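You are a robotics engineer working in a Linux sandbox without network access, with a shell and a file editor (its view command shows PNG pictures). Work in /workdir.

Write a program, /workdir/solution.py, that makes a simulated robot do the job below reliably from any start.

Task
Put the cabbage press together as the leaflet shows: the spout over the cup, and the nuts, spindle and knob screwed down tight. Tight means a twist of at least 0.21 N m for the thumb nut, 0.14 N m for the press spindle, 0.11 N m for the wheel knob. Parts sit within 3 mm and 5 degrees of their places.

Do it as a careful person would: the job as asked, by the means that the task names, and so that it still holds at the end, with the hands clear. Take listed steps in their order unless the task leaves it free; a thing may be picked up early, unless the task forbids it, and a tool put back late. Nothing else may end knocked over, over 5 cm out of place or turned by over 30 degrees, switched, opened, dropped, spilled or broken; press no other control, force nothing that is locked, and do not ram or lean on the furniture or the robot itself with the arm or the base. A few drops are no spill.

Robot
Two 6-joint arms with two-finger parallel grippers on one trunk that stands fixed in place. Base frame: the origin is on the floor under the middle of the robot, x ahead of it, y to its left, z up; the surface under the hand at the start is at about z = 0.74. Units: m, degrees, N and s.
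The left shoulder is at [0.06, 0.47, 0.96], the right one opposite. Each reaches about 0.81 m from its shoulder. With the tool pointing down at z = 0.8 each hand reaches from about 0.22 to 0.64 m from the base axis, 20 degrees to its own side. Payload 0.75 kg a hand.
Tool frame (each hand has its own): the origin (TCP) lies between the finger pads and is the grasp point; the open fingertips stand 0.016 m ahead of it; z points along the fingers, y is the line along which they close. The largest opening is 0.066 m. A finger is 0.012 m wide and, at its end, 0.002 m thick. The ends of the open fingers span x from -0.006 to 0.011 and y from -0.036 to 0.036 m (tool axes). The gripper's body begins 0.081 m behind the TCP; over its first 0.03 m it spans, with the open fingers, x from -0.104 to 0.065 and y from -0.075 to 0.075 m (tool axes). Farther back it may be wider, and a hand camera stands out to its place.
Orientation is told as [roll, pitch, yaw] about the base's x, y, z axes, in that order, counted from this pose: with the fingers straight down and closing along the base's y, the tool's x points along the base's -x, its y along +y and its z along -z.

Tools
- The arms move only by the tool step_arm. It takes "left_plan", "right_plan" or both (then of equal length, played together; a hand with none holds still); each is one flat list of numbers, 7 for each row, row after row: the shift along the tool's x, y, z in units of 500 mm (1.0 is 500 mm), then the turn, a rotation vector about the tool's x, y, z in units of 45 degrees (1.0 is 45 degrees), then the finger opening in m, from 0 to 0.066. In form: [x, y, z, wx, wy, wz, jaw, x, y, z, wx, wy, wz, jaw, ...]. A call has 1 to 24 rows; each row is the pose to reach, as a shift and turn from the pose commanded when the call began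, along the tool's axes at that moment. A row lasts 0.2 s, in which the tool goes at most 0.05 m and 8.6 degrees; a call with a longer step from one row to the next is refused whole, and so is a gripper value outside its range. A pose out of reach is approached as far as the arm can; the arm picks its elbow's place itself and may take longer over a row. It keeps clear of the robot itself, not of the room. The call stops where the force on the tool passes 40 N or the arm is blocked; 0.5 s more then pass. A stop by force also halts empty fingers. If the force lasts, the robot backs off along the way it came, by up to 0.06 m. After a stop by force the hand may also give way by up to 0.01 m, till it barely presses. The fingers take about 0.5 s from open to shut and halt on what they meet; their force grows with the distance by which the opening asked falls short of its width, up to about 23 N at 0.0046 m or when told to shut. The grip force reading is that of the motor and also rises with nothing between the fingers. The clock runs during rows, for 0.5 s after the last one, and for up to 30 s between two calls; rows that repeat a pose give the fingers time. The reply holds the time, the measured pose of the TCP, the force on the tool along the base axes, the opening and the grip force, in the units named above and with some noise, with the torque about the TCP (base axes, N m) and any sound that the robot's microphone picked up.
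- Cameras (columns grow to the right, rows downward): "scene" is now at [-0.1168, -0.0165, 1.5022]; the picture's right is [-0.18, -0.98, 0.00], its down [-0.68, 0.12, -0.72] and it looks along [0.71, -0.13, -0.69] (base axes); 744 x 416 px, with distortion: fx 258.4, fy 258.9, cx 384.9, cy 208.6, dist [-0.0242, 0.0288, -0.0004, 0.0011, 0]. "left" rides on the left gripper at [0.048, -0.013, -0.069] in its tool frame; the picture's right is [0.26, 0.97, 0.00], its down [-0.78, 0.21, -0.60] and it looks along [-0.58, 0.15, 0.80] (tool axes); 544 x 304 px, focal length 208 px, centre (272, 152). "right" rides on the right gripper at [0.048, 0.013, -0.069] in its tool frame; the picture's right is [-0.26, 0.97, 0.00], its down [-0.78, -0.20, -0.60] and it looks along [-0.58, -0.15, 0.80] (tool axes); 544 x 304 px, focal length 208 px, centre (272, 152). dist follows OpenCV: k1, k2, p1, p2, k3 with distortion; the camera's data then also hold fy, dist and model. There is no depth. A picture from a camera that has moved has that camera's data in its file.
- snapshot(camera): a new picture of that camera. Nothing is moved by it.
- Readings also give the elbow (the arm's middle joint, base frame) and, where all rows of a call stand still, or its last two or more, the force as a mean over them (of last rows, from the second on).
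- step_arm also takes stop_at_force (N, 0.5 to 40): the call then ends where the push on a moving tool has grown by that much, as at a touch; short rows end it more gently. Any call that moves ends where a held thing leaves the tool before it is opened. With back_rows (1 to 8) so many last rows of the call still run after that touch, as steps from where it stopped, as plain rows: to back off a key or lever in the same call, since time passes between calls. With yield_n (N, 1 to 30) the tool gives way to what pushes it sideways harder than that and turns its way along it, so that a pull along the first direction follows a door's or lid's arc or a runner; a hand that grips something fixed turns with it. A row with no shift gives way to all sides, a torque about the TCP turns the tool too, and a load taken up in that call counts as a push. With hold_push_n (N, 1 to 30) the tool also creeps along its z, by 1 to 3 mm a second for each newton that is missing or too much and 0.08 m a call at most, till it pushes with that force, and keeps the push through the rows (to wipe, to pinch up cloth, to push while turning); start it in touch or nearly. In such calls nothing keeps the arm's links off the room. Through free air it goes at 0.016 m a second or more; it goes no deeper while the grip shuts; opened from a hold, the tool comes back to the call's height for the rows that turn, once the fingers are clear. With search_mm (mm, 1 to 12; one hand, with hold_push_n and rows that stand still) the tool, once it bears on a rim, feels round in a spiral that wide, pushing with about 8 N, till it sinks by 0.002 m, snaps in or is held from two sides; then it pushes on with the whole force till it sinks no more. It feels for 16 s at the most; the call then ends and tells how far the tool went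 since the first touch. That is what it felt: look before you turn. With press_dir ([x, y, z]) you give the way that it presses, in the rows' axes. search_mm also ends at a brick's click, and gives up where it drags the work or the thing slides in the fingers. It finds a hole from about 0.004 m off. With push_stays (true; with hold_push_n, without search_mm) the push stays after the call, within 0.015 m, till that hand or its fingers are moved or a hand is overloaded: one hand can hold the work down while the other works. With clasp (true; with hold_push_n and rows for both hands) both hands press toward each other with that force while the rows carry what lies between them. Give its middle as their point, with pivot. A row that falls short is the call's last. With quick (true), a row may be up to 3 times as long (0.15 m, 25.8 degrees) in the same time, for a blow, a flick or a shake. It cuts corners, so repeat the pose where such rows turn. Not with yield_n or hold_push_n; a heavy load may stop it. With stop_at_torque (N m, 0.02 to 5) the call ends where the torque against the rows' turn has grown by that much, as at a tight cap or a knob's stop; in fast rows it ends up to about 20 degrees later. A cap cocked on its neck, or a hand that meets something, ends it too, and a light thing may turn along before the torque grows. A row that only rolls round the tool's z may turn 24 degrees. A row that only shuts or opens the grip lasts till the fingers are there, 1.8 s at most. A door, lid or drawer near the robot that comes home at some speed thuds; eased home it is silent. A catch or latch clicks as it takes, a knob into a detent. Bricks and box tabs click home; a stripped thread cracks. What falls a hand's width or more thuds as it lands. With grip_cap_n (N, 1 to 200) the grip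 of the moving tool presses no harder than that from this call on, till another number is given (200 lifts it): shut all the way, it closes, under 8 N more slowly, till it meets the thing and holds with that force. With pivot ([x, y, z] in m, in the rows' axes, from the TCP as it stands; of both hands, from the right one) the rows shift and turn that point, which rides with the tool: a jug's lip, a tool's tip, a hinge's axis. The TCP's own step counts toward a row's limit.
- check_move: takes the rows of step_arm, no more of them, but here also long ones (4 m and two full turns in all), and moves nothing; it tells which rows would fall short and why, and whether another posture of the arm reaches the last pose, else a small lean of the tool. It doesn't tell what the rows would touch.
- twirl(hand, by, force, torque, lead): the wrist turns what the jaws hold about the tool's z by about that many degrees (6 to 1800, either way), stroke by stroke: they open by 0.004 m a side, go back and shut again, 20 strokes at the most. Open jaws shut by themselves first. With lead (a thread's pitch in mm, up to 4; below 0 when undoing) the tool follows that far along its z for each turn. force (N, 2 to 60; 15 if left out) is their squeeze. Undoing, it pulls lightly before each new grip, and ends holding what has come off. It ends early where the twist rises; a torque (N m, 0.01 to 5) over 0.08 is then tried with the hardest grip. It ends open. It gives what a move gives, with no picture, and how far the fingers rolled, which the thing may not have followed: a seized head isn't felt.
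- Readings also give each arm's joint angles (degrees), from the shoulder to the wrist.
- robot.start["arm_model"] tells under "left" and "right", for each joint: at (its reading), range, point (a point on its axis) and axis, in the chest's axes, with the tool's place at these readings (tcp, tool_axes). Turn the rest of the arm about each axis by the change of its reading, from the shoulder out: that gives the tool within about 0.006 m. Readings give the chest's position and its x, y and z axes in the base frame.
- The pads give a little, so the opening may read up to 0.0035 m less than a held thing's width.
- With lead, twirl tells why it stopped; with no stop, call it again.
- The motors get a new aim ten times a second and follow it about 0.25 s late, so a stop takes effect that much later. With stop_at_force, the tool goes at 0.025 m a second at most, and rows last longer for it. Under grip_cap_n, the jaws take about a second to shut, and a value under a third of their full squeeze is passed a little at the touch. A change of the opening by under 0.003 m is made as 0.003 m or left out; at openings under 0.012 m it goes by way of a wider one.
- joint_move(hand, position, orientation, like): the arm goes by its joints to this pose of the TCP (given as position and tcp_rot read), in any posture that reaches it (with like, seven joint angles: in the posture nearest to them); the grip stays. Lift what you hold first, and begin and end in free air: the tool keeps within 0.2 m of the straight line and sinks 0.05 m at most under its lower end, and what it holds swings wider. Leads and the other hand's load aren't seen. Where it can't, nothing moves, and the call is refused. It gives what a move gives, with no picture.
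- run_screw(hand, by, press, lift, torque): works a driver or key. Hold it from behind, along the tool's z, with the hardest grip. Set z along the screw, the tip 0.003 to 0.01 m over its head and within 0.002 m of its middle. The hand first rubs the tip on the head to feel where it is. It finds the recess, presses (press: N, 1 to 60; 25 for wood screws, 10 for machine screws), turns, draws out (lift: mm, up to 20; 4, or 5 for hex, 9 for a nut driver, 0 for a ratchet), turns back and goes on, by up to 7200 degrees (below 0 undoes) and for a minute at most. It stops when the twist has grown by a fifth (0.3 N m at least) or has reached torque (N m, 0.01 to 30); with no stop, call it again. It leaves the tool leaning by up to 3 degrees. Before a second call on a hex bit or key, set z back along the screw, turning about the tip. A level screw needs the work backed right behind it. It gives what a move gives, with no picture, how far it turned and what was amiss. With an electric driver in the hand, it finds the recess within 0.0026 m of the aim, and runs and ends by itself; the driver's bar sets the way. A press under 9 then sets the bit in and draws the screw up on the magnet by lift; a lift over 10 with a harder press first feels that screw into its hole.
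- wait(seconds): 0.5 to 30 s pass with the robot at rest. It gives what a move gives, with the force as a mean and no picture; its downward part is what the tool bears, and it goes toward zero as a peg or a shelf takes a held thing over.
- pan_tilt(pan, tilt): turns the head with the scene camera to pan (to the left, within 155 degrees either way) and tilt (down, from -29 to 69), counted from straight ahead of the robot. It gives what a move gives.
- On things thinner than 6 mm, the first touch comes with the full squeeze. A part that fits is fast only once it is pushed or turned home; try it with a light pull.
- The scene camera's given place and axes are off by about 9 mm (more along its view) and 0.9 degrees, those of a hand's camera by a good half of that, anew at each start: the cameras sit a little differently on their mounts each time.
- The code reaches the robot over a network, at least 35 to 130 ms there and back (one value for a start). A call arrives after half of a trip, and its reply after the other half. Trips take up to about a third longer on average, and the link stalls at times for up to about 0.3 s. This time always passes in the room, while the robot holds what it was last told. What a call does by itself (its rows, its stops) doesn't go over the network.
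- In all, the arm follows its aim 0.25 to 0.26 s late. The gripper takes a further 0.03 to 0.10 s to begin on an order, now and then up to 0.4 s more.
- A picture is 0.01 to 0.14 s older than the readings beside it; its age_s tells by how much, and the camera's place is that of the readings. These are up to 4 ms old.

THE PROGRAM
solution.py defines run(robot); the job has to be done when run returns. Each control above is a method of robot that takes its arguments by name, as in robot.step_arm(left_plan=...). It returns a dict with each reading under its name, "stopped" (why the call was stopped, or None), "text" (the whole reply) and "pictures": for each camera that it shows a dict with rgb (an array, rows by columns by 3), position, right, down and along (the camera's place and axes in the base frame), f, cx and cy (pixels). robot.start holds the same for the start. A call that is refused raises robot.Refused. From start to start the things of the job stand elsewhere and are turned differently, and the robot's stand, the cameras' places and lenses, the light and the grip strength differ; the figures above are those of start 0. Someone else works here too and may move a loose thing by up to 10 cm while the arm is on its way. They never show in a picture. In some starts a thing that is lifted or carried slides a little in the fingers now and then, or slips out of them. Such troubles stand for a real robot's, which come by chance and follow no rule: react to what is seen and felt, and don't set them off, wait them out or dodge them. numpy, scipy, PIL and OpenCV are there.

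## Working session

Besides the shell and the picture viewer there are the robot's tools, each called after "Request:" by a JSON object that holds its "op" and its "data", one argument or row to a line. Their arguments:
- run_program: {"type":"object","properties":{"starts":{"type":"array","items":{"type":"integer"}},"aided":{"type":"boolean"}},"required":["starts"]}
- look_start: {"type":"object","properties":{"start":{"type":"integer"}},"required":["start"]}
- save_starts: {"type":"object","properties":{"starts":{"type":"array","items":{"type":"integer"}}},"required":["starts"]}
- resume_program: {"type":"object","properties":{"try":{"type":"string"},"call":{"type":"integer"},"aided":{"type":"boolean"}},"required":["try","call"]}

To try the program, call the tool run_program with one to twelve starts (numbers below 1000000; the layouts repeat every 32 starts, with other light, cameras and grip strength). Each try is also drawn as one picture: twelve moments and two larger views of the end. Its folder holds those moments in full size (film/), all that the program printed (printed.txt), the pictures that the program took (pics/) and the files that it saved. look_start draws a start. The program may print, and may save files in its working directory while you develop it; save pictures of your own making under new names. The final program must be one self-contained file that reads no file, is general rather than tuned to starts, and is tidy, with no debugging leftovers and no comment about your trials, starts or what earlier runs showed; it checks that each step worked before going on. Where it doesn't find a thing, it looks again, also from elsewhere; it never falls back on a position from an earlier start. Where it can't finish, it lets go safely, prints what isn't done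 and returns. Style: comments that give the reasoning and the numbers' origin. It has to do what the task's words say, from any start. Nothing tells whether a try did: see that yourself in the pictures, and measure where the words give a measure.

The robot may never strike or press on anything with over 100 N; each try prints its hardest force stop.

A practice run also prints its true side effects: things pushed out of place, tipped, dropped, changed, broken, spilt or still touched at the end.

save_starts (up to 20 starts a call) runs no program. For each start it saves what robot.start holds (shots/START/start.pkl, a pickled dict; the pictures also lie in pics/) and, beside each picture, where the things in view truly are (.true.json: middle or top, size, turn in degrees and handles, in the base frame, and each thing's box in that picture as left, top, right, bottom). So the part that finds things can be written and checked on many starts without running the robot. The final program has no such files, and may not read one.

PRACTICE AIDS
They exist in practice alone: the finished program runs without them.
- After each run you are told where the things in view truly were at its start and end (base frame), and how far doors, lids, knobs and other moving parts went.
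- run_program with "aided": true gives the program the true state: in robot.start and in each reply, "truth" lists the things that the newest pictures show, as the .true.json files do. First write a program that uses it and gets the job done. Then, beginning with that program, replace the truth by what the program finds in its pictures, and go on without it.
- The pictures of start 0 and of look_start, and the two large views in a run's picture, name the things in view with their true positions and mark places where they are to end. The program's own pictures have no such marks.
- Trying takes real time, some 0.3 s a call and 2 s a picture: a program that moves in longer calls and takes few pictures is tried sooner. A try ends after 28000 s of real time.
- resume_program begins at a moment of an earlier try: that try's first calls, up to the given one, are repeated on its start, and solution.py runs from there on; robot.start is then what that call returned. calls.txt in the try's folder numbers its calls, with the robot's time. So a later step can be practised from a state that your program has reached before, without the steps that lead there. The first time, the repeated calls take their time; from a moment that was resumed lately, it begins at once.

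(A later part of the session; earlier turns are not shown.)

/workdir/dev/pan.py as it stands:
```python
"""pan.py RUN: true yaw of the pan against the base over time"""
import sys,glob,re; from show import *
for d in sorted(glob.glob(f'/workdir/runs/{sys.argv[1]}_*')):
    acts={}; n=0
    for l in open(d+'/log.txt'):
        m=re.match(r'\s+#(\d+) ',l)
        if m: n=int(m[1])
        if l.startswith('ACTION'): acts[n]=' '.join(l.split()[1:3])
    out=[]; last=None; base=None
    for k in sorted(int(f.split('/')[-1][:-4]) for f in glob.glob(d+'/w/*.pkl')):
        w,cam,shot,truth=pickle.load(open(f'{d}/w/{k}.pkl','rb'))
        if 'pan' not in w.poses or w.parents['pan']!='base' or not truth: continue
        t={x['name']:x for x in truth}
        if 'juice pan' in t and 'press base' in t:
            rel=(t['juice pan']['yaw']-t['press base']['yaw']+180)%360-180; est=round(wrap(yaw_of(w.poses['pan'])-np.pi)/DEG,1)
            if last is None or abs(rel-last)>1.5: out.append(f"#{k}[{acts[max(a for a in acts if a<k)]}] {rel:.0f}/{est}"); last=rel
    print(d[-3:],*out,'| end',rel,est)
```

```bash
cd /workdir; cat src/n_job.py
```

```text
from m_search import *

# ----------------------------------------------------------------------------
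# The job.
# ----------------------------------------------------------------------------

WATCHED = ('sleeve', 'beam', 'spindle')  # the hand that holds these cannot see their guides well
PATIENCE, MOST_STEPS = 4, 70             # troubles in a row, and steps in all, before the job is given up


class Job:
    def __init__(self, robot):
        self.robot, self.world = robot, World(robot.start)
        self.arms = Arms(robot, self.world)
        self.eyes = Eyes(self.arms)
        self.search, self.bench = Search(self.arms, self.eyes), None
        self.todo, self.loose = list(SEATS), None        # loose: a screw that is on but not yet tight
        self.troubles, self.shaken = 0, False

    def seated(self, name):
        """Whether a part sits on its seat within what the task allows; a screw may be anywhere on its thread."""
        T, seat = inverse(self.world.at('base')) @ self.world.at(name), SEATS[name]
        off, length = T[:3, 3] / MM - seat.place, THREADS.get(kind_of(name), Thread(0, 0, 0)).length
        turned = min(abs(wrap(yaw_of(T) - yaw * DEG)) for yaw in seat.yaws) if seat.yaws else 0
        note('   SEATED?', name, off.round(1), round(lean_of(T) / DEG, 1), round(turned / DEG, 1))  #dev
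        return size(off[:2]) < 2.7 and -3 - length < off[2] < 3 and lean_of(T) < 4.5 * DEG and turned < 4 * DEG

    def inspect(self, name, cameras=()):
        """Whether the part is seen to sit right: by the cameras as they stand, else from two more sides."""
        seen = [name in self.eyes.look_at_press(camera, name) for camera in cameras]
        for hand in sorted(HANDS, key=lambda hand: range_to(hand, self.world.at(name)[:3, 3])):
            if any(seen) and self.seated(name):
                break
            if self.eyes.face(hand, middle_of(name, self.world.at(name)), 0.2, 35 * DEG):
                seen.append(name in self.eyes.look_at_press(hand, name))
        truth_of(kind_of(name))  #dev
        if not any(seen):
            self.world.drop(name)
        return any(seen) and self.seated(name)

    def accept(self, name):
        """The part is in: from now on it goes with the press."""
        world = self.world
        world.attach(name, 'base')
        seat = pose(carry(world.at('base'), np.multiply(SEATS[name].place, MM)), about(2, yaw_of(world.at(name))))
        ways = [0, 1, 3, 4] + [2] * (kind_of(name) not in THREADS)
        world.assume(name, 'base', seat, np.eye(6)[ways], np.array([0.7 * MM, 0.7 * MM, 0.5 * MM, 0.5 * DEG, 0.5 * DEG])[ways])
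        self.todo.remove(name)
        self.loose, self.troubles = name if kind_of(name) in THREADS else None, 0

    def rise(self, name):
        """How far a part must go straight up to come free."""
        T = inverse(self.world.at('base')) @ self.world.at(name)
        on_guide = size(T[:2, 3] / MM - SEATS[name].place[:2]) < 15
        return max(LIFT, on_guide * ((SEATS[name].place[2] + SEATS[name].entry) * MM + HOVER - T[2, 3]))

    def slide(self, goal, ways):
        before = self.world.at('base')
        try:
            Sliding(self.arms, self.eyes, goal, ways).run()
        finally:
            if size((self.world.at('base') - before)[:2, 3]) > 0.02:         # part of the way is progress, too
                self.troubles = 0

    def act(self, action):
        what, name, how = action
        note('ACTION', what, name, (how.hand, round(how.cost, 1), how.goal[:3, 3], 'tilt', round(np.degrees(np.arccos(-(how.goal @ how.grip)[2, 2])))) if what != 'slide' else how[0][:3, 3], 't', S['t'])  #dev
        if what == 'slide':
            return self.slide(*how)
        carrying = Carrying(self.arms, self.eyes, name, how.hand)
        carrying.take(how, self.rise(name))
        if what == 'relay':
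            self.bench.relays[name] += 1
            return carrying.lay_down(Stop(self.world, name, how.goal))
        carrying.build_in(watched=kind_of(name) in WATCHED or self.troubles > 0)
        if not self.inspect(name, carrying.cameras):
            raise Trouble(f'the {name} does not sit right')
        self.accept(name)

    def away(self):
        return size((self.world.at('base') - self.bench.home)[:2, 3]) > NEAR_HOME + 5 * MM

    def clear_hand(self, hand):
        """Lay down what the hand holds; else open it and draw it back."""
        world, arms, name = self.world, self.arms, self.world.held(hand)
        arms.relax(hand)
        if name:
            carrying, bases = Carrying(arms, self.eyes, name, hand), [world.at('base'), self.bench.home]
            if world.at(name)[2, 3] < TABLE + 0.22:
                carrying.check(arms.glide(hand, shifted(world.at(hand), self.rise(name) * EZ)), 'lifting')
            self.eyes.look(hand, name)
            # If it cannot be set down as it should rest, it goes down as it hangs.
            balls, T = arms.cloud(hand), world.at(name)
            hanging = pose((T[2, 3] - (balls[:, 2] - balls[:, 3]).min() + TABLE + PRESS + 1 * MM) * EZ, T[:3, :3])
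            stops = [self.bench.aside_stop(name, bases, rest) for rest in [*restings(name, T), hanging]]
            carrying.lay_down(next((stop for stop in stops if best_goal(stop, hand) is not None), stops[-1]))
        elif world.at(hand)[2, 3] < PARK[hand][2, 3] - 0.05:
            if arms.jaw[hand] == 0:
                arms.grip(hand, world.opening[hand] + AIR)
            arms.glide(hand, backed_off(world.at(hand), 0.06))

    def regroup(self):
        """After a trouble: free the hands and see how things lie."""
        for hand in sorted(HANDS, key=lambda hand: bool(self.world.held(hand))):
            self.clear_hand(hand)
        if self.bench:
            self.search.update()
        if self.loose and not self.inspect(self.loose):
            self.world.attach(self.loose, None)
            self.todo, self.loose = [self.loose] + self.todo, None
            self.search.update()
        for name in self.todo[:2] if self.bench else ():         # one that slipped over its guide may have gone home by itself
            if self.seated(name) and self.inspect(name):
                self.accept(name)
        self.shaken = False

    def survey(self):
        self.bench, self.troubles = Bench(self.world, self.search.survey()), 0

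    def build(self):
        if self.loose:
            Screwing(self.arms, self.eyes, self.loose).run()
            self.loose, self.troubles = None, 0
            return
        action = self.bench.next_action(self.todo)
        if action is None:
            raise Trouble(f'no way was found to put the {self.todo[0]} in')
        self.act(action)

    def take_back(self):
        action = self.bench.way_home(self.todo)
        if action is None:
            raise Trouble('no way was found to slide the press back')
        self.act(action)

    def attempt(self, step):
        try:
            step()
        except (Trouble, self.robot.Refused) as trouble:
            print(f'Trouble: {trouble}.')
            note('TROUBLE', trouble); truth_of('')  #dev
            self.troubles, self.shaken = self.troubles + 1, True

    def persist(self, step, needed):
        """Repeat a step while it is needed."""
        for _ in range(MOST_STEPS):
            if self.troubles > PATIENCE or not (self.shaken or needed()):
                break
            checkpoint(self, f'{self.todo[:1]} {self.loose}')  #dev
            self.attempt(self.regroup if self.shaken else step)

    def astray(self):
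        """A last look from both sides: the parts of the press that should show there and do not."""
        missed = {name: 0 for name in ['base', *SEATS] if name not in self.todo}
        for hand in HANDS:
            if self.eyes.face(hand, self.world.at('base')[:3, 3] + 0.1 * EZ, 0.28, 50 * DEG):
                picture = self.eyes.picture(hand)
                for name in missed:
                    missed[name] += self.eyes.fit(hand, picture, name).fails()
        return [name for name in missed if missed[name] == 2]

    def finish(self):
        if self.bench and not self.shaken:
            for name in self.astray():
                print(f'Not done: the {name} is no longer seen in its place.')
        truth_of('')  #dev
        for hand in HANDS:
            self.arms.travel(hand, PARK[hand])

    def run(self):
        self.persist(self.survey, lambda: self.bench is None)
        if self.bench:
            self.persist(self.build, lambda: self.todo or self.loose)
            self.troubles = min(self.troubles, PATIENCE - 1)     # a half-built press is taken back as well
            self.persist(self.take_back, self.away)
        self.attempt(self.finish)
        undone = [f'the {self.loose} is not tight'] * bool(self.loose) + [f'the {name} is not in' for name in self.todo]
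        if self.bench and self.away():
            undone.append('the press is not back in its place')
        print('Not done: ' + '; '.join(undone) + '.' if undone else 'All parts are in and screwed down.')
        note('END', undone, 't', S['t'])  #dev


def run(robot):
    Job(robot).run()
```

```bash
cd /workdir; cat src/d_shapes.py src/e_world.py src/f_sight.py src/i_eyes.py
```

```text
from b_chain import *
from c_pictures import *

# ----------------------------------------------------------------------------
# Shapes, in mm, as measured in close-up pictures. A part's origin is the middle of its
# foot, with z up as it sits in the press.
# ----------------------------------------------------------------------------

ROD_Y, RING_X = 85, -78                  # from the pedestal's axis, with x away from the robot
ALONG_X = about(1, np.pi / 2)
SHAPES = dict(
    base=[Block('green', (-111.5, 59.3), (-104.4, 104.4), (3, 12.4)),
          Round('green', 45.3, 12.4, 45.6, top=40),
          Round('steel', 27.3, 12.4, 17.9, 'ti', bore=24.1, at=(RING_X, 0)),
          *[Round('steel', 3.6, 12.4, 152, 's', at=(0, y)) for y in (-ROD_Y, ROD_Y)],
          *[Round('steel', 3.3, 152, 167, 'ts', at=(0, y)) for y in (-ROD_Y, ROD_Y)]],
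    cup=[Round('white', 22.5, 0.5, 26, 'tisu', bore=20.1, top=23.7), Round('white', 20.1, 0, 3, '')],
    pan=[Round('steel', 60, 3, 30, 'tis', bore=57.4), Round('steel', 57.4, 0, 8, ''),
         Round('steel', 42.4, 8, 13.3, 't'), Round('steel', 4, 60, 79, 'ts', at=(0, 0, 8), axes=ALONG_X)],
    basket=[Round('wood', 48.3, 1, 62, 'tijs', bore=43.6)],
    plunger=[Round('wood', 42.1, 1, 8.7), Round('steel', 10.3, 8.7, 65, 'ts')],
    sleeve=[Round('steel', 9.9, 0, 121, 'tbis', bore=4.6)],
    beam=[Block('green', (-103, 103), (-15.9, 15.9), (0.5, 16)),
          *[Round('hole', r, 15.9, 16.05, 't', at=(x, 0)) for x, r in ((-ROD_Y, 3.9), (0, 6.3), (ROD_Y, 3.9))]],
    nut=[Round('brass', 14.6, 4.9, 15, 'tbsi', bore=4.5), Round('brass', 9, 0, 4.9, 'ujs', bore=4.5)],
    spindle=[Round('steel', 6.6, 0.5, 40, 'bs'), Round('brass', 13.6, 40, 55), Round('steel', 3.4, 55, 81.5, 'ts')],
    wheel=[Round('red', 45.8, 2.6, 10.1, 'tbijs', bore=37.8), Round('red', 11.9, 0, 14, 'ti', bore=4.2),
           *[Round('red', 3.2, 12, 38, 's', at=(0, 0, 6.5), axes=about(2, a * DEG) @ ALONG_X) for a in (0, 120, 240)]],
    knob=[Round('black', 12.6, 0.5, 17.9), Round('black', 12.6, 17.9, 23, 'ts', top=7.9)],
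    board=[Block('wood', (-84.7, 84.7), (-29.6, 29.6), (0, 11.3)), Round('wood', 14, 11.3, 36, 'ti', bore=7.1, at=(55, 0))],
    leaflet=[Block('paper', (0, 1), (-210, 210), (0, 305), axes=about(1, 30 * DEG))])


COLLAR = (SHAPES['spindle'][1].z0 + SHAPES['spindle'][1].z1) / 2         # the height of the spindle's brass part
DETAIL = dict(board=1, pan=3, wheel=2, beam=1)       # from this solid on, a shape tells what its outline cannot: socket, spout, spokes, holes
BY_WALL = ('pan', 'basket', 'wheel')       # too wide for the fingers, so held by the wall or rim
ON_SIDE = dict(spindle=83, sleeve=90, nut=90, knob=90, cup=87)           # the lean in degrees at which these can lie
SQUAT = dict(nut=(0, 180), knob=(0,), cup=(0, 180))                      # and those at which these can stand, as far as pictures tell


def kind_of(name):
    return name.split()[0]


def finger(side):
    """One finger of the shut gripper: its tapered end, whose edges show well, and its root."""
    def level(x0, x1, inner, outer, z):
        return (x0, x1, *sorted((side * inner, side * outer)), z)
    return [Wedge('finger', level(-15.4, 16.6, 3.8, 19.9, -25), level(-1.35, 8.95, 0, 0.1, 15.5)),
            Wedge('finger', level(-27, 35, 6, 25, -58), level(-16, 19, 3.8, 21, -25), edges=False),
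            Wedge('finger', level(-22, 28, 6, 26, -81), level(-27, 35, 6, 25, -58), edges=False)]


FINGERS = {side: finger(side) for side in (1, -1)}
RAIL = Block('black', (-25, 25), (-75, 75), (-102, -81), '')
MOTOR = Block('black', (-28, 28), (-32, 32), (-165, -102), '')
CAMERA = Block('black', (25, 65), (-28, 28), (-98, -66), '')
BRACKET = Block('black', (-104, -25), (-24, 24), (-150, -81), '')
WRIST, LOWER_ARM, UPPER = Round('black', 38, -30, 60, ''), Round('black', 38, -300, 0, ''), Round('black', 45, 0, 300, '')
PLATFORM = Block('black', (-300, 175), (-700, 700), (740, 835), '')      # what the arms stand on, from the table's height up


def finger_balls():
    """Balls that fill the +y finger, with its pad; a row is x, y, z and radius."""
    zs = (-75, -58, -40, -25, -14, -5, 2, 7, 11, 14.5)
    low, high = np.interp(zs, (-58, -25, 0, 16), (-27, -16, -7, -6)), np.interp(zs, (-58, -25, 16), (35, 19, 9.5))
    inner, outer = np.interp(zs, (-58, -25, -5), (6, 3.8, 0)), np.interp(zs, (-58, -25, 16), (26, 20.5, 2))
    return np.array([(x, (a + b) / 2, z, (b - a) / 2) for z, x0, x1, a, b in zip(zs, low, high, inner, outer)
                     for x in np.linspace(x0 + (b - a) / 2, x1 - (b - a) / 2, 4)]) * MM


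def block_balls(block, radius):
    grid = [np.linspace(a + 0.7 * radius, b - 0.7 * radius, max(round((b - a) / (1.5 * radius)), 1))
            for a, b in zip(block.low, block.high)]
    return np.array([(x, y, z, radius) for x in grid[0] for y in grid[1] for z in grid[2]])


def skin_balls(kind, pitch=11 * MM):
    """Balls that cover a part's surface."""
    grid = np.stack(np.meshgrid(*[np.arange(-20, 26) * pitch] * 3), -1).reshape(-1, 3)
    off = np.min([solid.distance(carry(inverse(solid.frame), grid)) for solid in SHAPES[kind]], 0)
    near = np.abs(off) < 0.5 * pitch
    return np.c_[grid[near], np.maximum(1 * MM - off[near], 0)]


FINGER_BALLS = finger_balls()
BODY_BALLS = np.vstack([block_balls(RAIL, 17 * MM), block_balls(MOTOR, 24 * MM),
                        block_balls(CAMERA, 16 * MM), block_balls(BRACKET, 19 * MM)])
SKIN = {kind: skin_balls(kind) for kind in SHAPES}
# The middle and radius of a ball round each part.
MIDDLE = {kind: (balls[:, :3].min(0) + balls[:, :3].max(0)) / 2 for kind, balls in SKIN.items()}
BOUND = {kind: np.linalg.norm(balls[:, :3] - MIDDLE[kind], axis=1).max() + 8 * MM for kind, balls in SKIN.items()}


def middle_of(name, T):
    return carry(T, MIDDLE[kind_of(name)])


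def lying(kind, lean, yaw=0):
    """The pose of a round part that rests on the table at that lean and yaw, in degrees, with its middle over the origin."""
    axes = about(2, yaw * DEG) @ about(1, lean * DEG)
    lowest = min(z * axes[2, 2] - r * abs(axes[2, 0]) for s in SHAPES[kind] for z, r in ((s.z0, s.r0), (s.z1, s.r1)))
    return pose((TABLE - lowest) * EZ - axes @ MIDDLE[kind] * [1, 1, 0], axes)


def end_for_end(T, height):
    """A part's pose turned over about the point of its axis at that height."""
    return T @ pose(2 * height * EZ, about(0, np.pi))
from d_shapes import *

# ----------------------------------------------------------------------------
# What is known: one Kalman filter over the arms' errors, the cameras' mounts and the parts.
# ----------------------------------------------------------------------------

# The tool lies some mm and some degrees off its reading; nearly all of that is a fixed
# offset of each joint. The rest, the slop, changes over about a hand's breadth of travel.
SLOP, SLOP_TRAVEL = doubt(0.6, 0.2), 0.15
MODEL_ERROR = doubt(0.15, 0.25)          # no picture places a part better than its shape is known
Guess = namedtuple('Guess', 'cov step', defaults=[np.zeros((6, 6)), np.zeros(6)])        # of how a part has moved unseen


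class World:
    """A tree of frames. Each has a pose in its parent's frame and six rows of the covariance."""

    def __init__(self, start):
        self.poses, self.parents, self.rows, self.cov = {}, {}, {}, np.zeros((0, 0))
        self.joints, self.offsets, self.slop, self.opening = {}, {}, {}, {}
        self.lost, self.random = set(), np.random.default_rng(0)       # lost: parts whose place is not known
        self.rivals = {}                 # other ways in which a part may lie: (pose in its frame, by how many edges that fits better)
        for hand in HANDS:
            tool = read_pose(start, hand)
            self.joints[hand], self.offsets[hand], self.slop[hand] = joints_for(hand, tool)[0], np.zeros(6), np.zeros(6)
            back = np.linalg.inv(jacobian(hand, np.array([0, 20, 70, 0, 90, 0]) * DEG))
            self.reserve(hand + ' offsets', back @ doubt(4, 3) @ back.T + np.eye(6) * (0.4 * DEG) ** 2)
            self.reserve(hand, SLOP)
            self.add(hand + ' camera', inverse(tool) @ Picture(start['pictures'][hand]).told, doubt(4.5, 0.5), hand)
        self.update(start)

    def reserve(self, name, cov):
        if name not in self.rows:
            self.rows[name] = slice(len(self.cov), len(self.cov) + 6)
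            self.cov = np.pad(self.cov, (0, 6))
        rows = self.rows[name]
        self.cov[rows], self.cov[:, rows] = 0, 0
        self.cov[rows, rows] = cov

    def add(self, name, T, cov, parent=None):
        self.reserve(name, cov)
        self.poses[name], self.parents[name], self.rivals[name] = T, parent, []

    def forget(self, name):
        self.poses.pop(name, None)
        self.lost.discard(name)

    def swap(self, one, other):
        for table in (self.poses, self.parents, self.rows, self.rivals):
            table[one], table[other] = table[other], table[one]

    def update(self, reading):
        """Follow the arms' readings."""
        for hand in HANDS:
            tool, rows = read_pose(reading, hand), self.rows[hand]
            step = step_between(tool_at(hand, self.joints[hand]), tool)
            kept = np.exp(-(size(step[:3]) + 0.1 * size(step[3:])) / SLOP_TRAVEL)
            self.slop[hand] *= kept
            self.cov[rows] *= kept
            self.cov[:, rows] *= kept
            self.cov[rows, rows] += (1 - kept ** 2) * SLOP
            self.joints[hand], self.opening[hand] = joints_for(hand, tool)[0], reading[hand + '_gripper_width']

    def posture(self, hand):
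        return self.joints[hand] + self.offsets[hand]

    def at(self, name):
        """The best guess of a frame's true pose."""
        if name in HANDS:
            return nudged(tool_at(name, self.posture(name)), self.slop[name])
        return np.eye(4) if name is None else self.at(self.parents[name]) @ self.poses[name]

    def leverage(self, name):
        """How a frame is nudged by each of the filter's unknowns."""
        J = np.zeros((6, len(self.cov)))
        if name in HANDS:
            J[:, self.rows[name + ' offsets']], J[:, self.rows[name]] = jacobian(name, self.posture(name)), np.eye(6)
        elif name is not None:
            above = self.at(self.parents[name])
            J = passed_on(above, self.at(name)) @ self.leverage(self.parents[name])
            J[:, self.rows[name]] += both(above[:3, :3])
        return J

    def relative(self, name, other):
        """The same, as seen from another frame."""
        return self.leverage(name) - passed_on(self.at(other), self.at(name)) @ self.leverage(other)

    def spread(self, name, other=None):
        J = self.relative(name, other)
        return J @ self.cov @ J.T

    def attach(self, name, parent):
        """From now on the part rides with that parent."""
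        change = np.eye(len(self.cov))
        change[self.rows[name]] = both(self.at(parent)[:3, :3].T) @ self.relative(name, parent)
        self.cov = change @ self.cov @ change.T
        self.poses[name], self.parents[name], self.rivals[name] = inverse(self.at(parent)) @ self.at(name), parent, []

    def drop(self, name):
        self.attach(name, None)
        self.lost.add(name)

    def loosen(self, name, cov, step=np.zeros(6)):
        """The part has moved by about that step; both are in the base frame's axes."""
        inner = both(self.at(self.parents[name])[:3, :3].T)
        self.cov[self.rows[name], self.rows[name]] += inner @ cov @ inner.T
        self.poses[name] = nudged(self.poses[name], inner @ step)

    def recast(self, name, T):
        """Take a loose part to lie at pose T instead; its rivals stay where they are."""
        before = self.at(name)
        self.loosen(name, doubt(1.5, 2), step_between(before, T))
        self.rivals[name] = [(inverse(T) @ before @ S, lead) for S, lead in self.rivals[name]]

    def suspect(self, name):
        """A part that has fallen or may have rolled looks much the same in other poses: note them as its rivals."""
        T, kind, ways = self.at(name), kind_of(name), []
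        if kind == 'spindle' and lean_of(T) > 20 * DEG:
            ways = [end_for_end(T, COLLAR)]
        elif kind in SQUAT:
            shift = middle_of(name, T) - middle_of(name, lying(kind, lean_of(T) / DEG))
            ways = [lying(kind, lean) for lean in SQUAT[kind]] + [lying(kind, ON_SIDE[kind], yaw) for yaw in range(0, 360, 30)]
            ways = [shifted(way, shift) for way in ways if way[:3, 2] @ T[:3, 2] < np.cos(20 * DEG)]
        self.rivals[name] = [(inverse(T) @ way, 0.0) for way in ways]

    def absorb(self, J, weight, pull):
        """Take in a measurement of J @ unknowns, given by its weight matrix and weighted value."""
        gain = self.cov @ J.T @ np.linalg.inv(np.eye(len(J)) + weight @ J @ self.cov @ J.T)
        change = gain @ pull
        self.cov -= gain @ weight @ J @ self.cov
        self.cov = (self.cov + self.cov.T) / 2
        for hand in HANDS:
            self.offsets[hand] += change[self.rows[hand + ' offsets']]
            self.slop[hand] += change[self.rows[hand]]
        for name, T in self.poses.items():
            self.poses[name] = nudged(T, change[self.rows[name]])

    def assume(self, name, other, T, ways, deviations):
        """Contact tells that the part lies at pose T, seen from other, along the given nudges."""
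        ways, weight = np.atleast_2d(ways), np.diag(np.asarray(deviations, float) ** -2)
        self.absorb(ways @ self.relative(name, other), weight, weight @ ways @ step_between(self.at(name), T))

    def play(self, name, shift, tilt):
        """The covariance of a held part's slide in the fingers; the deviations are in the tool's axes."""
        pads = self.at(self.parents[name]) @ pose(0.008 * EZ)
        M = passed_on(pads, self.at(name)) @ both(pads[:3, :3])
        return M @ doubt(np.array(shift), np.array(tilt)) @ M.T

    def guesses(self, name):
        """How a part may have moved unseen: a held one slides down or swings, a standing one is pushed or rolls."""
        if self.parents[name] in HANDS:
            swing = 6 if kind_of(name) in BY_WALL else 0.5
            cov = self.play(name, (3, 0.5, 3), (swing, 6, swing / 2)) + doubt(3 * EZ, 0)
            return [Guess(cov, -drop * MM * np.eye(6)[2]) for drop in (0, 12, 24)]
        askew = lean_of(self.at(name)) > 3 * DEG
        return [Guess(doubt(np.array([5, 5, 2 if askew else 0.3]), np.array([4, 4, 6] if askew else [0.2, 0.2, 4])))]

    def parts(self):
        return [name for name in self.poses if kind_of(name) in SHAPES and not {name, self.parents[name]} & self.lost]

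    def held(self, hand):
        return next((name for name in self.parts() if self.parents[name] == hand), None)

    def solids(self, name, T=None):
        """(solid, pose) pairs of a part, or of a hand's fingers."""
        T = self.at(name) if T is None else T
        if name in HANDS:
            return [(solid, T @ pose(side * EY * self.opening[name] / 2)) for side in FINGERS for solid in FINGERS[side]]
        return [(solid, T @ solid.frame) for solid in SHAPES[kind_of(name)]]

    def scenery(self, eye, name):
        """All else that may hide a thing or lie behind it."""
        pairs = [pair for other in [*self.parts(), *HANDS] if other != name for pair in self.solids(other)]
        for hand in HANDS:
            if self.parents[eye] != hand:
                upper, _, rolled, bent, tool = links(hand, self.posture(hand))
                pairs += [(UPPER, upper @ pose(axes=about(1, np.arctan2(*UPPER_ARM[::2])))), (LOWER_ARM, rolled),
                          (WRIST, bent), *[(block, tool) for block in (RAIL, MOTOR, CAMERA, BRACKET)]]
        return pairs + [(PLATFORM, np.eye(4))]
from e_world import *

# ----------------------------------------------------------------------------
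# Fitting a known part to a picture.
# ----------------------------------------------------------------------------

GOOD_FIT = 0.36                          # a fit counts from this share of matched edges on


class Fit:
    """A part's shape fitted to one picture, starting from where the filter expects it and a guess."""

    def __init__(self, world, eye, picture, name, guess=Guess()):
        self.world, self.eye, self.picture, self.name, self.guess = world, eye, picture, name, guess
        self.camera, self.expected = world.at(eye), nudged(world.at(name), guess.step)
        self.prior = world.spread(name, eye) + MODEL_ERROR + guess.cov
        self.shape, self.others = world.solids(name, np.eye(4)), world.scenery(eye, name)
        self.step, self.quality, self.count = np.zeros(6), 0.0, 0

    def edges(self, spacing):
        T = nudged(self.expected, self.step)
        edges = Edges(self.picture, self.camera, [(solid, T @ P) for solid, P in self.shape], self.others, spacing)
        return edges, edges.motion(self.camera, T[:3, 3])

    def run(self):
        prior, self.step = self.prior, np.zeros(6)
        for _ in range(3):
            edges, motion = self.edges(6)
            if len(edges) < 10:
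                return self
            across = np.einsum('ei,eij->ej', edges.normal, motion)
            blur = np.sqrt(np.mean(np.einsum('ei,ij,ej->e', across, prior, across)))
            if blur < 1.6:
                break
            self.step += sweep(edges, motion, prior, self.world.random)
            prior = prior * min(0.1, (3 / blur) ** 2)
        return self.refine(self.step)

    def refine(self, step):
        """Draw the edges from that step onto the nearest ones of the picture."""
        self.step = step
        for spreads in ((2.5, 2.0), (1.5, 1.2, 1.0)):
            edges, motion = self.edges(3)
            if len(edges) < 15:
                return self
            across, built = np.einsum('ei,eij->ej', edges.normal, motion), self.step.copy()
            base = edges.at
            for spread in spreads:
                edges.at = base + motion @ (self.step - built)
                off, sure = edges.measure(spread)
                weight = sure / (1 + (off / (0.6 * spread)) ** 2) ** 2
                self.weight = across.T @ (across * weight[:, None]) / 0.8 ** 2
                self.pull = across.T @ (weight * off) / 0.8 ** 2 + self.weight @ self.step
                self.step = self.prior @ np.linalg.solve(np.eye(6) + self.weight @ self.prior, self.pull)
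        self.shown, self.matched = edges, sure * np.exp(-off ** 2 / 2)
        self.quality, self.count = float(self.matched.sum() / edges.clear.sum()), len(edges)
        if self.name == 'beam' and (edges.owners > 0).sum() > 12:          # its long edges match wherever it lies along them
            self.quality = min(self.quality, 0.25 + self.detail())
        self.surprise = float(self.step @ np.linalg.solve(self.prior, self.step))  #dev
        return self

    def result(self):
        return nudged(self.expected, self.step)

    def holds(self):
        return self.quality > GOOD_FIT

    def fails(self):
        """Whether the part should show, and does not."""
        return self.count > 0 and not self.holds()

    def detail(self):
        """The quality for the shape's details alone."""
        mine = self.shown.owners >= DETAIL.get(kind_of(self.name), 0)
        return self.matched[mine].sum() / max(self.shown.clear[mine].sum(), 8)

    def crosswise(self):
        """The quality in the direction in which it is worst; a long part's flanks match any straight band, but not its ends."""
        facing = (self.shown.normal @ about(2, np.arange(0, 180, 15) * DEG)[:, :2, 0].T) ** 4
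        return np.min(self.matched @ facing / np.maximum(self.shown.clear @ facing, 5))

    def worth(self):
        """How well the fit tells the part from what only looks like it."""
        return min(self.quality, 0.2 + self.detail(), 0.25 + self.crosswise()) if self.count else 0

    def evidence(self):
        """The matched edges, less those that would have matched by chance."""
        if not self.count:
            return 0
        return self.matched.sum() - 0.35 * self.shown.clear.sum() + (self.glitter() if self.name == 'spindle' else 0)

    def glitter(self):
        """The same for the area of thin steel shanks, which are full of edges where the table is plain."""
        own, at = [(solid, self.result() @ P) for solid, P in self.shape], self.shown.at
        pixels = np.stack(np.meshgrid(*[np.arange(a, b, 1.5) for a, b in zip(at.min(0), at.max(0) + 0.1)]), -1).reshape(-1, 2)
        which = first_hits(own + self.others, self.camera[:3, 3], self.picture.rays(pixels) @ self.camera[:3, :3].T)[1]
        x, y = np.rint(pixels[np.isin(which, [k for k, (solid, _) in enumerate(own) if solid.stuff == 'steel'])]).astype(int).T
        return (np.tanh(np.linalg.norm(self.picture.slopes(1)[y, x][:, 2::3], axis=1) / 0.15) - 0.6).sum() / 4

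    def colours(self):
        return self.shown.colours(self.shown.at)

    def absorb(self):
        if self.guess.cov.any():
            self.world.loosen(self.name, *self.guess)
        damp = np.linalg.inv(np.eye(6) + self.weight @ MODEL_ERROR)
        self.world.absorb(self.world.relative(self.name, self.eye), damp @ self.weight, damp @ self.pull)
from h_arms import *

# ----------------------------------------------------------------------------
# Looking.
# ----------------------------------------------------------------------------


def white_balance(rgb):
    """Gains that make the table grey; it is the commonest bright colour."""
    colours = rgb[::2, ::2].reshape(-1, 3) / 255
    light = colours.mean(1)
    bright = colours[(light > np.percentile(light, 55)) & (light < 0.96)]
    off = np.linalg.norm(tint_of(bright) - np.median(tint_of(bright), 0), axis=1)
    table = np.median(bright[off <= np.median(off)], 0)
    return table.mean() / table


class Eyes:
    def __init__(self, arms):
        self.arms, self.world, self.balance = arms, arms.world, {}

    def picture(self, camera):
        reply = self.arms.robot.snapshot(camera=camera)
        shot = reply['pictures'][camera]
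        note_picture(self.world, camera, reply)  #dev
        if camera not in self.balance:
            self.balance[camera] = white_balance(shot['rgb'])
        return Picture(shot, self.balance[camera])

    def weigh(self, camera, picture, name):
        """Fit a part's rivals, too, and go over to the pose that the pictures so far favour."""
        world, T = self.world, self.world.at(name)
        if not world.rivals[name]:
            return
        ways, fits = [(np.eye(4), 0.0)] + world.rivals[name], []
        for way in (T @ S for S, _ in ways):
            swing = passed_on(pose(middle_of(name, way)), way)
            slack = doubt(np.array([2.5, 2.5, 1]), np.array([5, 5, 5] if name == 'spindle' else [1, 1, 8]))
            fits.append(Fit(world, camera + ' camera', picture, name, Guess(swing @ slack @ swing.T, step_between(T, way))).run())
        if all(fit.count for fit in fits):
            scores = np.array([lead + fit.evidence() for (_, lead), fit in zip(ways, fits)])
            best = scores.argmax()
            note('        WAYS', name, [(round(lean_of(f.result()) / DEG), round(float(f.quality), 2), round(float(s - scores[best]))) for f, s in zip(fits, scores)], 'SWITCH' * int(best > 0))  #dev
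            world.rivals[name] = [(ways[k][0], scores[k] - scores[best]) for k in np.argsort(-scores)[1:] if scores[k] > scores[best] - 30]
            if best:
                world.recast(name, fits[best].result())

    def fit(self, camera, picture, name):
        """Fit one thing to a picture, and take the fit in if it is good. Its count is 0 if the thing is out of sight.

        A part may have slid in the fingers or been pushed, so other guesses are tried, too. They must fit clearly better.
        """
        world = self.world
        if camera in HANDS and name not in HANDS:
            self.weigh(camera, picture, name)
        fit = Fit(world, camera + ' camera', picture, name).run()
        if name not in HANDS and world.parents[name] != 'base' and (fit.quality < GOOD_FIT + 0.15 or world.parents[name]):
            others = [Fit(world, camera + ' camera', picture, name, guess).run() for guess in world.guesses(name)]
            wide = max(others, key=lambda other: other.quality * (other.count > 0.7 * fit.count) - 3 * size(other.guess.step))
            if wide.quality > max(1.15 * fit.quality + 0.03, GOOD_FIT) and wide.count > max(0.7 * fit.count, 30):
                note_fit(fit, False)  #dev
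                fit = wide
        note_fit(fit, fit.holds())  #dev
        if fit.holds():
            fit.absorb()
        return fit

    def look(self, camera, *names):
        """Take a picture and fit the named things; returns those that were found."""
        picture = self.picture(camera)
        return [name for name in names if self.fit(camera, picture, name).holds()]

    def look_at_press(self, camera, *names):
        """The same for the press as far as it stands, and the named things."""
        built = [name for name in self.world.parts() if self.world.parents[name] == 'base' and name not in names]
        return self.look(camera, 'base', *built[::-1], *names)

    def sees(self, hand, T, point):
        """Whether nothing but the thing at the point itself lies on the line of sight from that tool pose."""
        eye = (T @ self.world.poses[hand + ' camera'])[:3, 3]
        balls = np.c_[np.linspace(eye, point + 0.045 * unit(eye - point), 25), np.zeros(25)]
        other = arm_cloud(OTHER[hand], self.world.posture(OTHER[hand]), self.world.opening[OTHER[hand]])
        return Room(self.world, hand, other=other, floor=False).gaps(balls) > 2 * MM

    def face(self, hand, point, far, slant, heading=None):
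        """Bring a hand's camera to where it sees a point. False if there is no such place."""
        room = Room(self.world, hand, other=self.arms.cloud(OTHER[hand]))
        for T in viewpoints(self.world, hand, point, far, slant, heading)[:400]:
            if room.around(T, self.arms.jaw[hand], self.arms.load(hand)) > 0.025 and self.sees(hand, T, point):
                self.arms.travel(hand, T)
                return True
        return False
```

```bash
cd /workdir; cat src/j_skills.py; cd dev; export OMP_NUM_THREADS=1 OPENBLAS_NUM_THREADS=1; python3 pan.py 059
```

```text
from i_eyes import *

# ----------------------------------------------------------------------------
# Taking parts up and putting them in their places.
# ----------------------------------------------------------------------------

PRESS = 5 * MM                           # overtravel that makes the soft arm bear on a thing with about 3 N


class Carrying:
    """One part on its way in one hand."""

    def __init__(self, arms, eyes, name, hand):
        self.arms, self.eyes, self.world, self.name, self.hand = arms, eyes, arms.world, name, hand
        self.cameras, self.parent, self.target = [hand], None, None

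    def check(self, stopped, doing):
        if stopped:
            raise Trouble(f'{doing} the {self.name}: {stopped}')

    def take(self, move, rise):
        """Grip the part and lift it straight up."""
        arms, world, name, hand = self.arms, self.world, self.name, self.hand
        arms.jaw[hand] = min(move.width + AIR, WIDE)
        planned = world.at(name)
        arms.travel(hand, backed_off(planned @ move.grip))
        for distance in (0.02, 0):
            if not self.eyes.look(hand, name):
                world.lost.add(name)
                raise Trouble(f'the {name} is not where it was')
            if planned[:3, 2] @ world.at(name)[:3, 2] < np.cos(25 * DEG):
                raise Trouble(f'the {name} lies otherwise than it seemed')
            arms.settle(hand, backed_off(world.at(name) @ move.grip, distance), across=1.5 * MM, tries=2 if distance else 4)
        self.eyes.look(hand, name)
        arms.grip(hand, 0)
        if abs(world.opening[hand] - move.width + 1 * MM) > 3.5 * MM:
            world.lost.add(name)
            raise Trouble(f'the grip on the {name} is {world.opening[hand] / MM:.0f} mm wide')
        world.attach(name, hand)
        world.loosen(name, world.play(name, (0.7, 2, 0.7), (1, 1.5, 1)))
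        self.check(arms.glide(hand, shifted(world.at(hand), rise * EZ)), 'lifting')
        self.eyes.look(hand, name)
        note('   in hand', (step_between(inverse(move.grip), world.poses[name]) / ([MM] * 3 + [DEG] * 3)).round(1))  #dev

    def foot(self):
        return self.world.poses[self.name][:3, 3]

    def goal(self):
        return self.world.at(self.parent) @ self.target

    def miss(self):
        """Where the part's foot is, seen from its goal."""
        return self.world.at(self.name)[:3, 3] - self.goal()[:3, 3]

    def tool_for(self, height):
        return shifted(self.goal(), height * EZ) @ inverse(self.world.poses[self.name])

    def look(self):
        for camera in self.cameras:
            self.eyes.look_at_press(camera, self.name) if self.parent else self.eyes.look(camera, self.name)
        note('   AT', self.name, (self.miss() / MM).round(1), 'lean', (self.world.at(self.name)[:2, 2] / DEG).round(1)); truth_of(kind_of(self.name))  #dev

    def arrive(self, stop, parent):
        """Carry the part to above the stop's best pose for it."""
        world, goal = self.world, best_goal(stop, self.hand)
        if goal is None:
            raise Trouble(f'the {self.name} lies badly in the hand')
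        self.parent, self.target = parent, inverse(world.at(parent)) @ goal
        self.arms.travel(self.hand, self.tool_for(stop.rise))
        world.loosen(self.name, world.play(self.name, (0.3, 0.1, 0.3), (0.7, 0.7, 0.3)))

    def call_watcher(self, height):
        """The other hand's camera comes to see the guide from the side."""
        if len(self.cameras) == 1 and self.eyes.face(OTHER[self.hand], self.goal()[:3, 3] + height * EZ, 0.2, 55 * DEG):
            self.cameras.append(OTHER[self.hand])

    def line_up(self, height):
        """Bring the part over its guide, by what the cameras see."""
        for above, across in ((12 * MM, 2 * MM), (5 * MM, 1 * MM)):
            self.look()
            if self.miss()[2] > height + above - 4 * MM or above < 6 * MM:
                self.arms.settle(self.hand, self.tool_for(height + above), self.foot(), across, upward=3 * MM)

    def bear_down(self, height, within, guided=False):
        """Lower the part to that height, and wiggle it while it is held up. True if it got there."""
        arms = self.arms
        self.check(arms.dip(self.hand, self.foot(), self.miss()[2] - height + PRESS), 'lowering')
        for radius in (2.5, 4, 6) if guided else (1.2, 2.2, 3.2):
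            note('   DOWN', self.name, (self.miss() / MM).round(1), 'wanted', round(height / MM, 1))  #dev
            if self.miss()[2] < height + within:
                break
            self.check(arms.wiggle(self.hand, self.foot(), self.goal()[:3, 3], radius * MM, PRESS + 1 * MM, guided), 'wiggling')
        self.world.loosen(self.name, self.world.play(self.name, (0.5, 0.1, 0.5), (0.5, 1, 0.3)))
        self.look()
        return self.miss()[2] < height + within

    def enter(self, entry):
        """Get the part into the guide that begins that far over its goal."""
        depth = min(entry, 4 * MM)
        for _ in range(4):
            self.line_up(entry)
            if self.bear_down(entry - depth, 2 * MM) and size(self.miss()[:2]) < 2.5 * MM:
                return
            self.check(self.arms.dip(self.hand, self.foot(), -0.008), 'lifting')
            self.call_watcher(entry)
        raise Trouble(f'the {self.name} does not go in')

    def sink(self):
        """Lower the part along its guide, by stretches short enough that a jam stays gentle."""
        for _ in range(9):
            left = self.miss()[2]
            if left < 10 * MM:
                break
            wanted = max(left - 0.035, 5 * MM)
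            self.check(self.arms.glide(self.hand, self.tool_for(wanted), 0.008), 'lowering')
            jammed = self.miss()[2] > wanted + 8 * MM and not self.bear_down(self.miss()[2] - 4 * MM, 1.5 * MM, guided=True)
            if jammed and kind_of(self.name) == 'sleeve' and self.miss()[2] < 0.07:
                return                   # only the hand's push to the side holds it up; let go, it slips the rest of the way
        if self.miss()[2] > 2 * MM and not self.bear_down(0, 3 * MM) and self.miss()[2] > 8 * MM:
            raise Trouble(f'the {self.name} does not go all the way down')

    def release(self):
        arms, world, hand = self.arms, self.world, self.hand
        arms.relax(hand)                 # a push that is left would jerk the opening fingers
        world.attach(self.name, None)
        arms.grip(hand, world.opening[hand] + AIR + 1 * MM)
        world.loosen(self.name, doubt(1, 1.5))
        self.check(arms.glide(hand, backed_off(world.at(hand))), 'leaving')

    def build_in(self, watched):
        """Put the part on its seat in the press."""
        world, name, entry = self.world, self.name, SEATS[self.name].entry * MM
        self.arrive(seat_stop(world, name), 'base')
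        if watched:
            self.call_watcher(entry)
        self.enter(entry)
        self.sink()
        self.release()
        if entry > 8 * MM:               # a long guide holds the part on its axis, however it has turned in the fingers
            slipped = self.miss()[2] * (self.miss()[2] > 10 * MM)
            world.loosen(name, doubt(np.array([3, 3, 1]), 3), -slipped * np.eye(6)[2])
            upright = pose(self.goal()[:3, 3], about(2, yaw_of(world.at(name))))
            world.assume(name, 'base', upright, np.eye(6)[[0, 1, 3, 4]], (1 * MM, 1 * MM, 1 * DEG, 1 * DEG))

    def lay_down(self, stop):
        """Put the part on the table."""
        self.arrive(stop, None)
        self.look()
        self.arms.settle(self.hand, self.tool_for(8 * MM), self.foot(), across=4 * MM, upward=3 * MM, tries=2)
        self.check(self.arms.glide(self.hand, self.tool_for(-PRESS), 0.004), 'lowering')
        self.release()
        self.world.assume(self.name, None, self.goal(), np.eye(6)[2:5], (0.3 * MM, 0.3 * DEG, 0.3 * DEG))
        if lean_of(self.goal()) > 20 * DEG:
            self.world.suspect(self.name)
        self.look()


class Sliding:
    """The press on its way to another place, with a hand on each rod; ways are the hands' poses along it."""

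    def __init__(self, arms, eyes, goal, ways):
        self.arms, self.eyes, self.world, self.goal, self.ways = arms, eyes, arms.world, goal, ways
        self.start, self.held = self.world.at('base'), {}        # held: where each hand is, from the foot of its rod

    def take_hold(self):
        arms, world = self.arms, self.world
        for hand in HANDS:
            arms.jaw[hand] = POST_OPENING
            arms.travel(hand, self.ways[hand][0] @ pose(-BACK_OFF * EZ))
            if not self.eyes.look_at_press(hand):
                raise Trouble('the press is not where it was')
        planned, self.start = self.start, world.at('base')
        for hand in HANDS:
            grip = shifted(self.ways[hand][0], post_of(hand, self.start) - post_of(hand, planned))
            arms.settle(hand, grip, across=2.5 * MM, upward=5 * MM, tries=2)
        self.set_jaws(0)
        self.held = {hand: world.at(hand)[:3, 3] - post_of(hand, self.start) for hand in HANDS}

    def set_jaws(self, opening):
        self.arms.jaw = dict.fromkeys(HANDS, opening)
        self.arms.play({hand: [self.arms.aim[hand]] for hand in HANDS})

    def pull(self):
        """The force for each hand. As read from the arms' bend, the bare base takes 12.5 N a hand, and each part
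        0.4 of its weight more. Once the nuts hold all together, the hands also bear some of the weight."""
        built = [kind_of(name) for name in self.world.parts() if self.world.parents[name] == 'base']
        lift = 5 * (built.count('nut') == 2)
        drag = 12.5 + 3.6 * sum(WEIGHT.get(kind, 0) for kind in built) - 0.8 * lift
        return 0.9 * drag * unit((self.goal - self.start)[:3, 3] * [1, 1, 0]) + lift * EZ

    def pose_at(self, hand, share):
        """Where the hand is after that share of the way."""
        way = self.ways[hand]
        post = post_of(hand, nudged(self.start, share * step_between(self.start, self.goal)))
        return pose(post + self.held[hand], nudged(way[0], share * step_between(way[0], way[-1]))[:3, :3])

    def haul(self):
        """Go by stretches of 25 mm at most. What a hand lags behind after one is added to its commands for the next."""
        count, trims = int(np.ceil(size((self.goal - self.start)[:2, 3]) / 0.025)), np.zeros((2, 3))
        for stretch in range(1, count + 4):
            goals = [self.pose_at(hand, min(stretch / count, 1)) for hand in HANDS]
            stopped = self.arms.haul({hand: shifted(T, trim) for hand, T, trim in zip(HANDS, goals, trims)}, self.pull())
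            misses = np.array([(T - self.world.at(hand))[:3, 3] * [1, 1, 0] for hand, T in zip(HANDS, goals)])
            note('   SLID', stretch, count, (misses[:, :2] / MM).round(1).tolist())  #dev
            if stopped or min(self.world.opening.values()) < 3.5 * MM:
                raise Trouble(f'sliding the press: {stopped or "a hand has lost its rod"}')
            if stretch < count:
                misses[:, 1] = misses[:, 1].mean()               # the rods' distance cannot change
                trims += np.clip(0.6 * misses, -0.015, 0.015)
            elif size(misses.mean(0)) > 4 * MM:                  # turning it on the spot would take too much force
                trims += np.clip(1.2 * misses.mean(0), -0.012, 0.012)
            else:
                break

    def let_go(self):
        arms, world = self.arms, self.world
        arms.relax(*HANDS)
        left, right = (world.at(hand)[:3, 3] - self.held[hand] for hand in HANDS)
        now = standing(*(left + right)[:2] / 2, np.arctan2(*(left - right)[1::-1]) - np.pi / 2)
        world.loosen('base', doubt(np.array([5, 5, 0]), np.array([0, 0, 2.5])), step_between(self.start, now) * [1, 1, 0, 0, 0, 1])
        self.set_jaws(POST_OPENING)
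        for hand in HANDS:
            arms.glide(hand, world.at(hand) @ pose(-BACK_OFF * EZ))

    def run(self):
        self.take_hold()
        try:
            if min(self.world.opening.values()) < 3.5 * MM:
                raise Trouble('a hand has missed its rod')
            self.haul()
        finally:
            self.let_go()
        if not [name for hand in HANDS for name in self.eyes.look_at_press(hand)]:
            raise Trouble('the press is not where the hands left it')
216 #150[put basket] -1/-1.1 | end -2.0 -1.2
217 #134[relay nut] 10/2.3 | end 9.0 2.6
218 #134[put basket] 3/3.0 | end 3.0 2.9
219 #157[put basket] -3/-2.3 | end -3.0 -2.5
220 #122[put basket] 9/3.3 | end 8.0 3.6
221 #133[put basket] -4/0.7 #671[slide base] -7/0.6 | end -7.0 0.6
222 #164[put basket] 1/0.7 | end 2.0 1.3
223 #228[put basket] -2/-0.6 | end -1.0 -0.9
224 #191[put basket] -2/-1.4 | end -1.0 -1.3
225 #134[put basket] -6/0.4 | end -6.0 0.2
226 #123[put basket] 4/-1.5 | end 4.0 -1.7
227 #175[put basket] -2/-0.5 | end -2.0 -0.9
```

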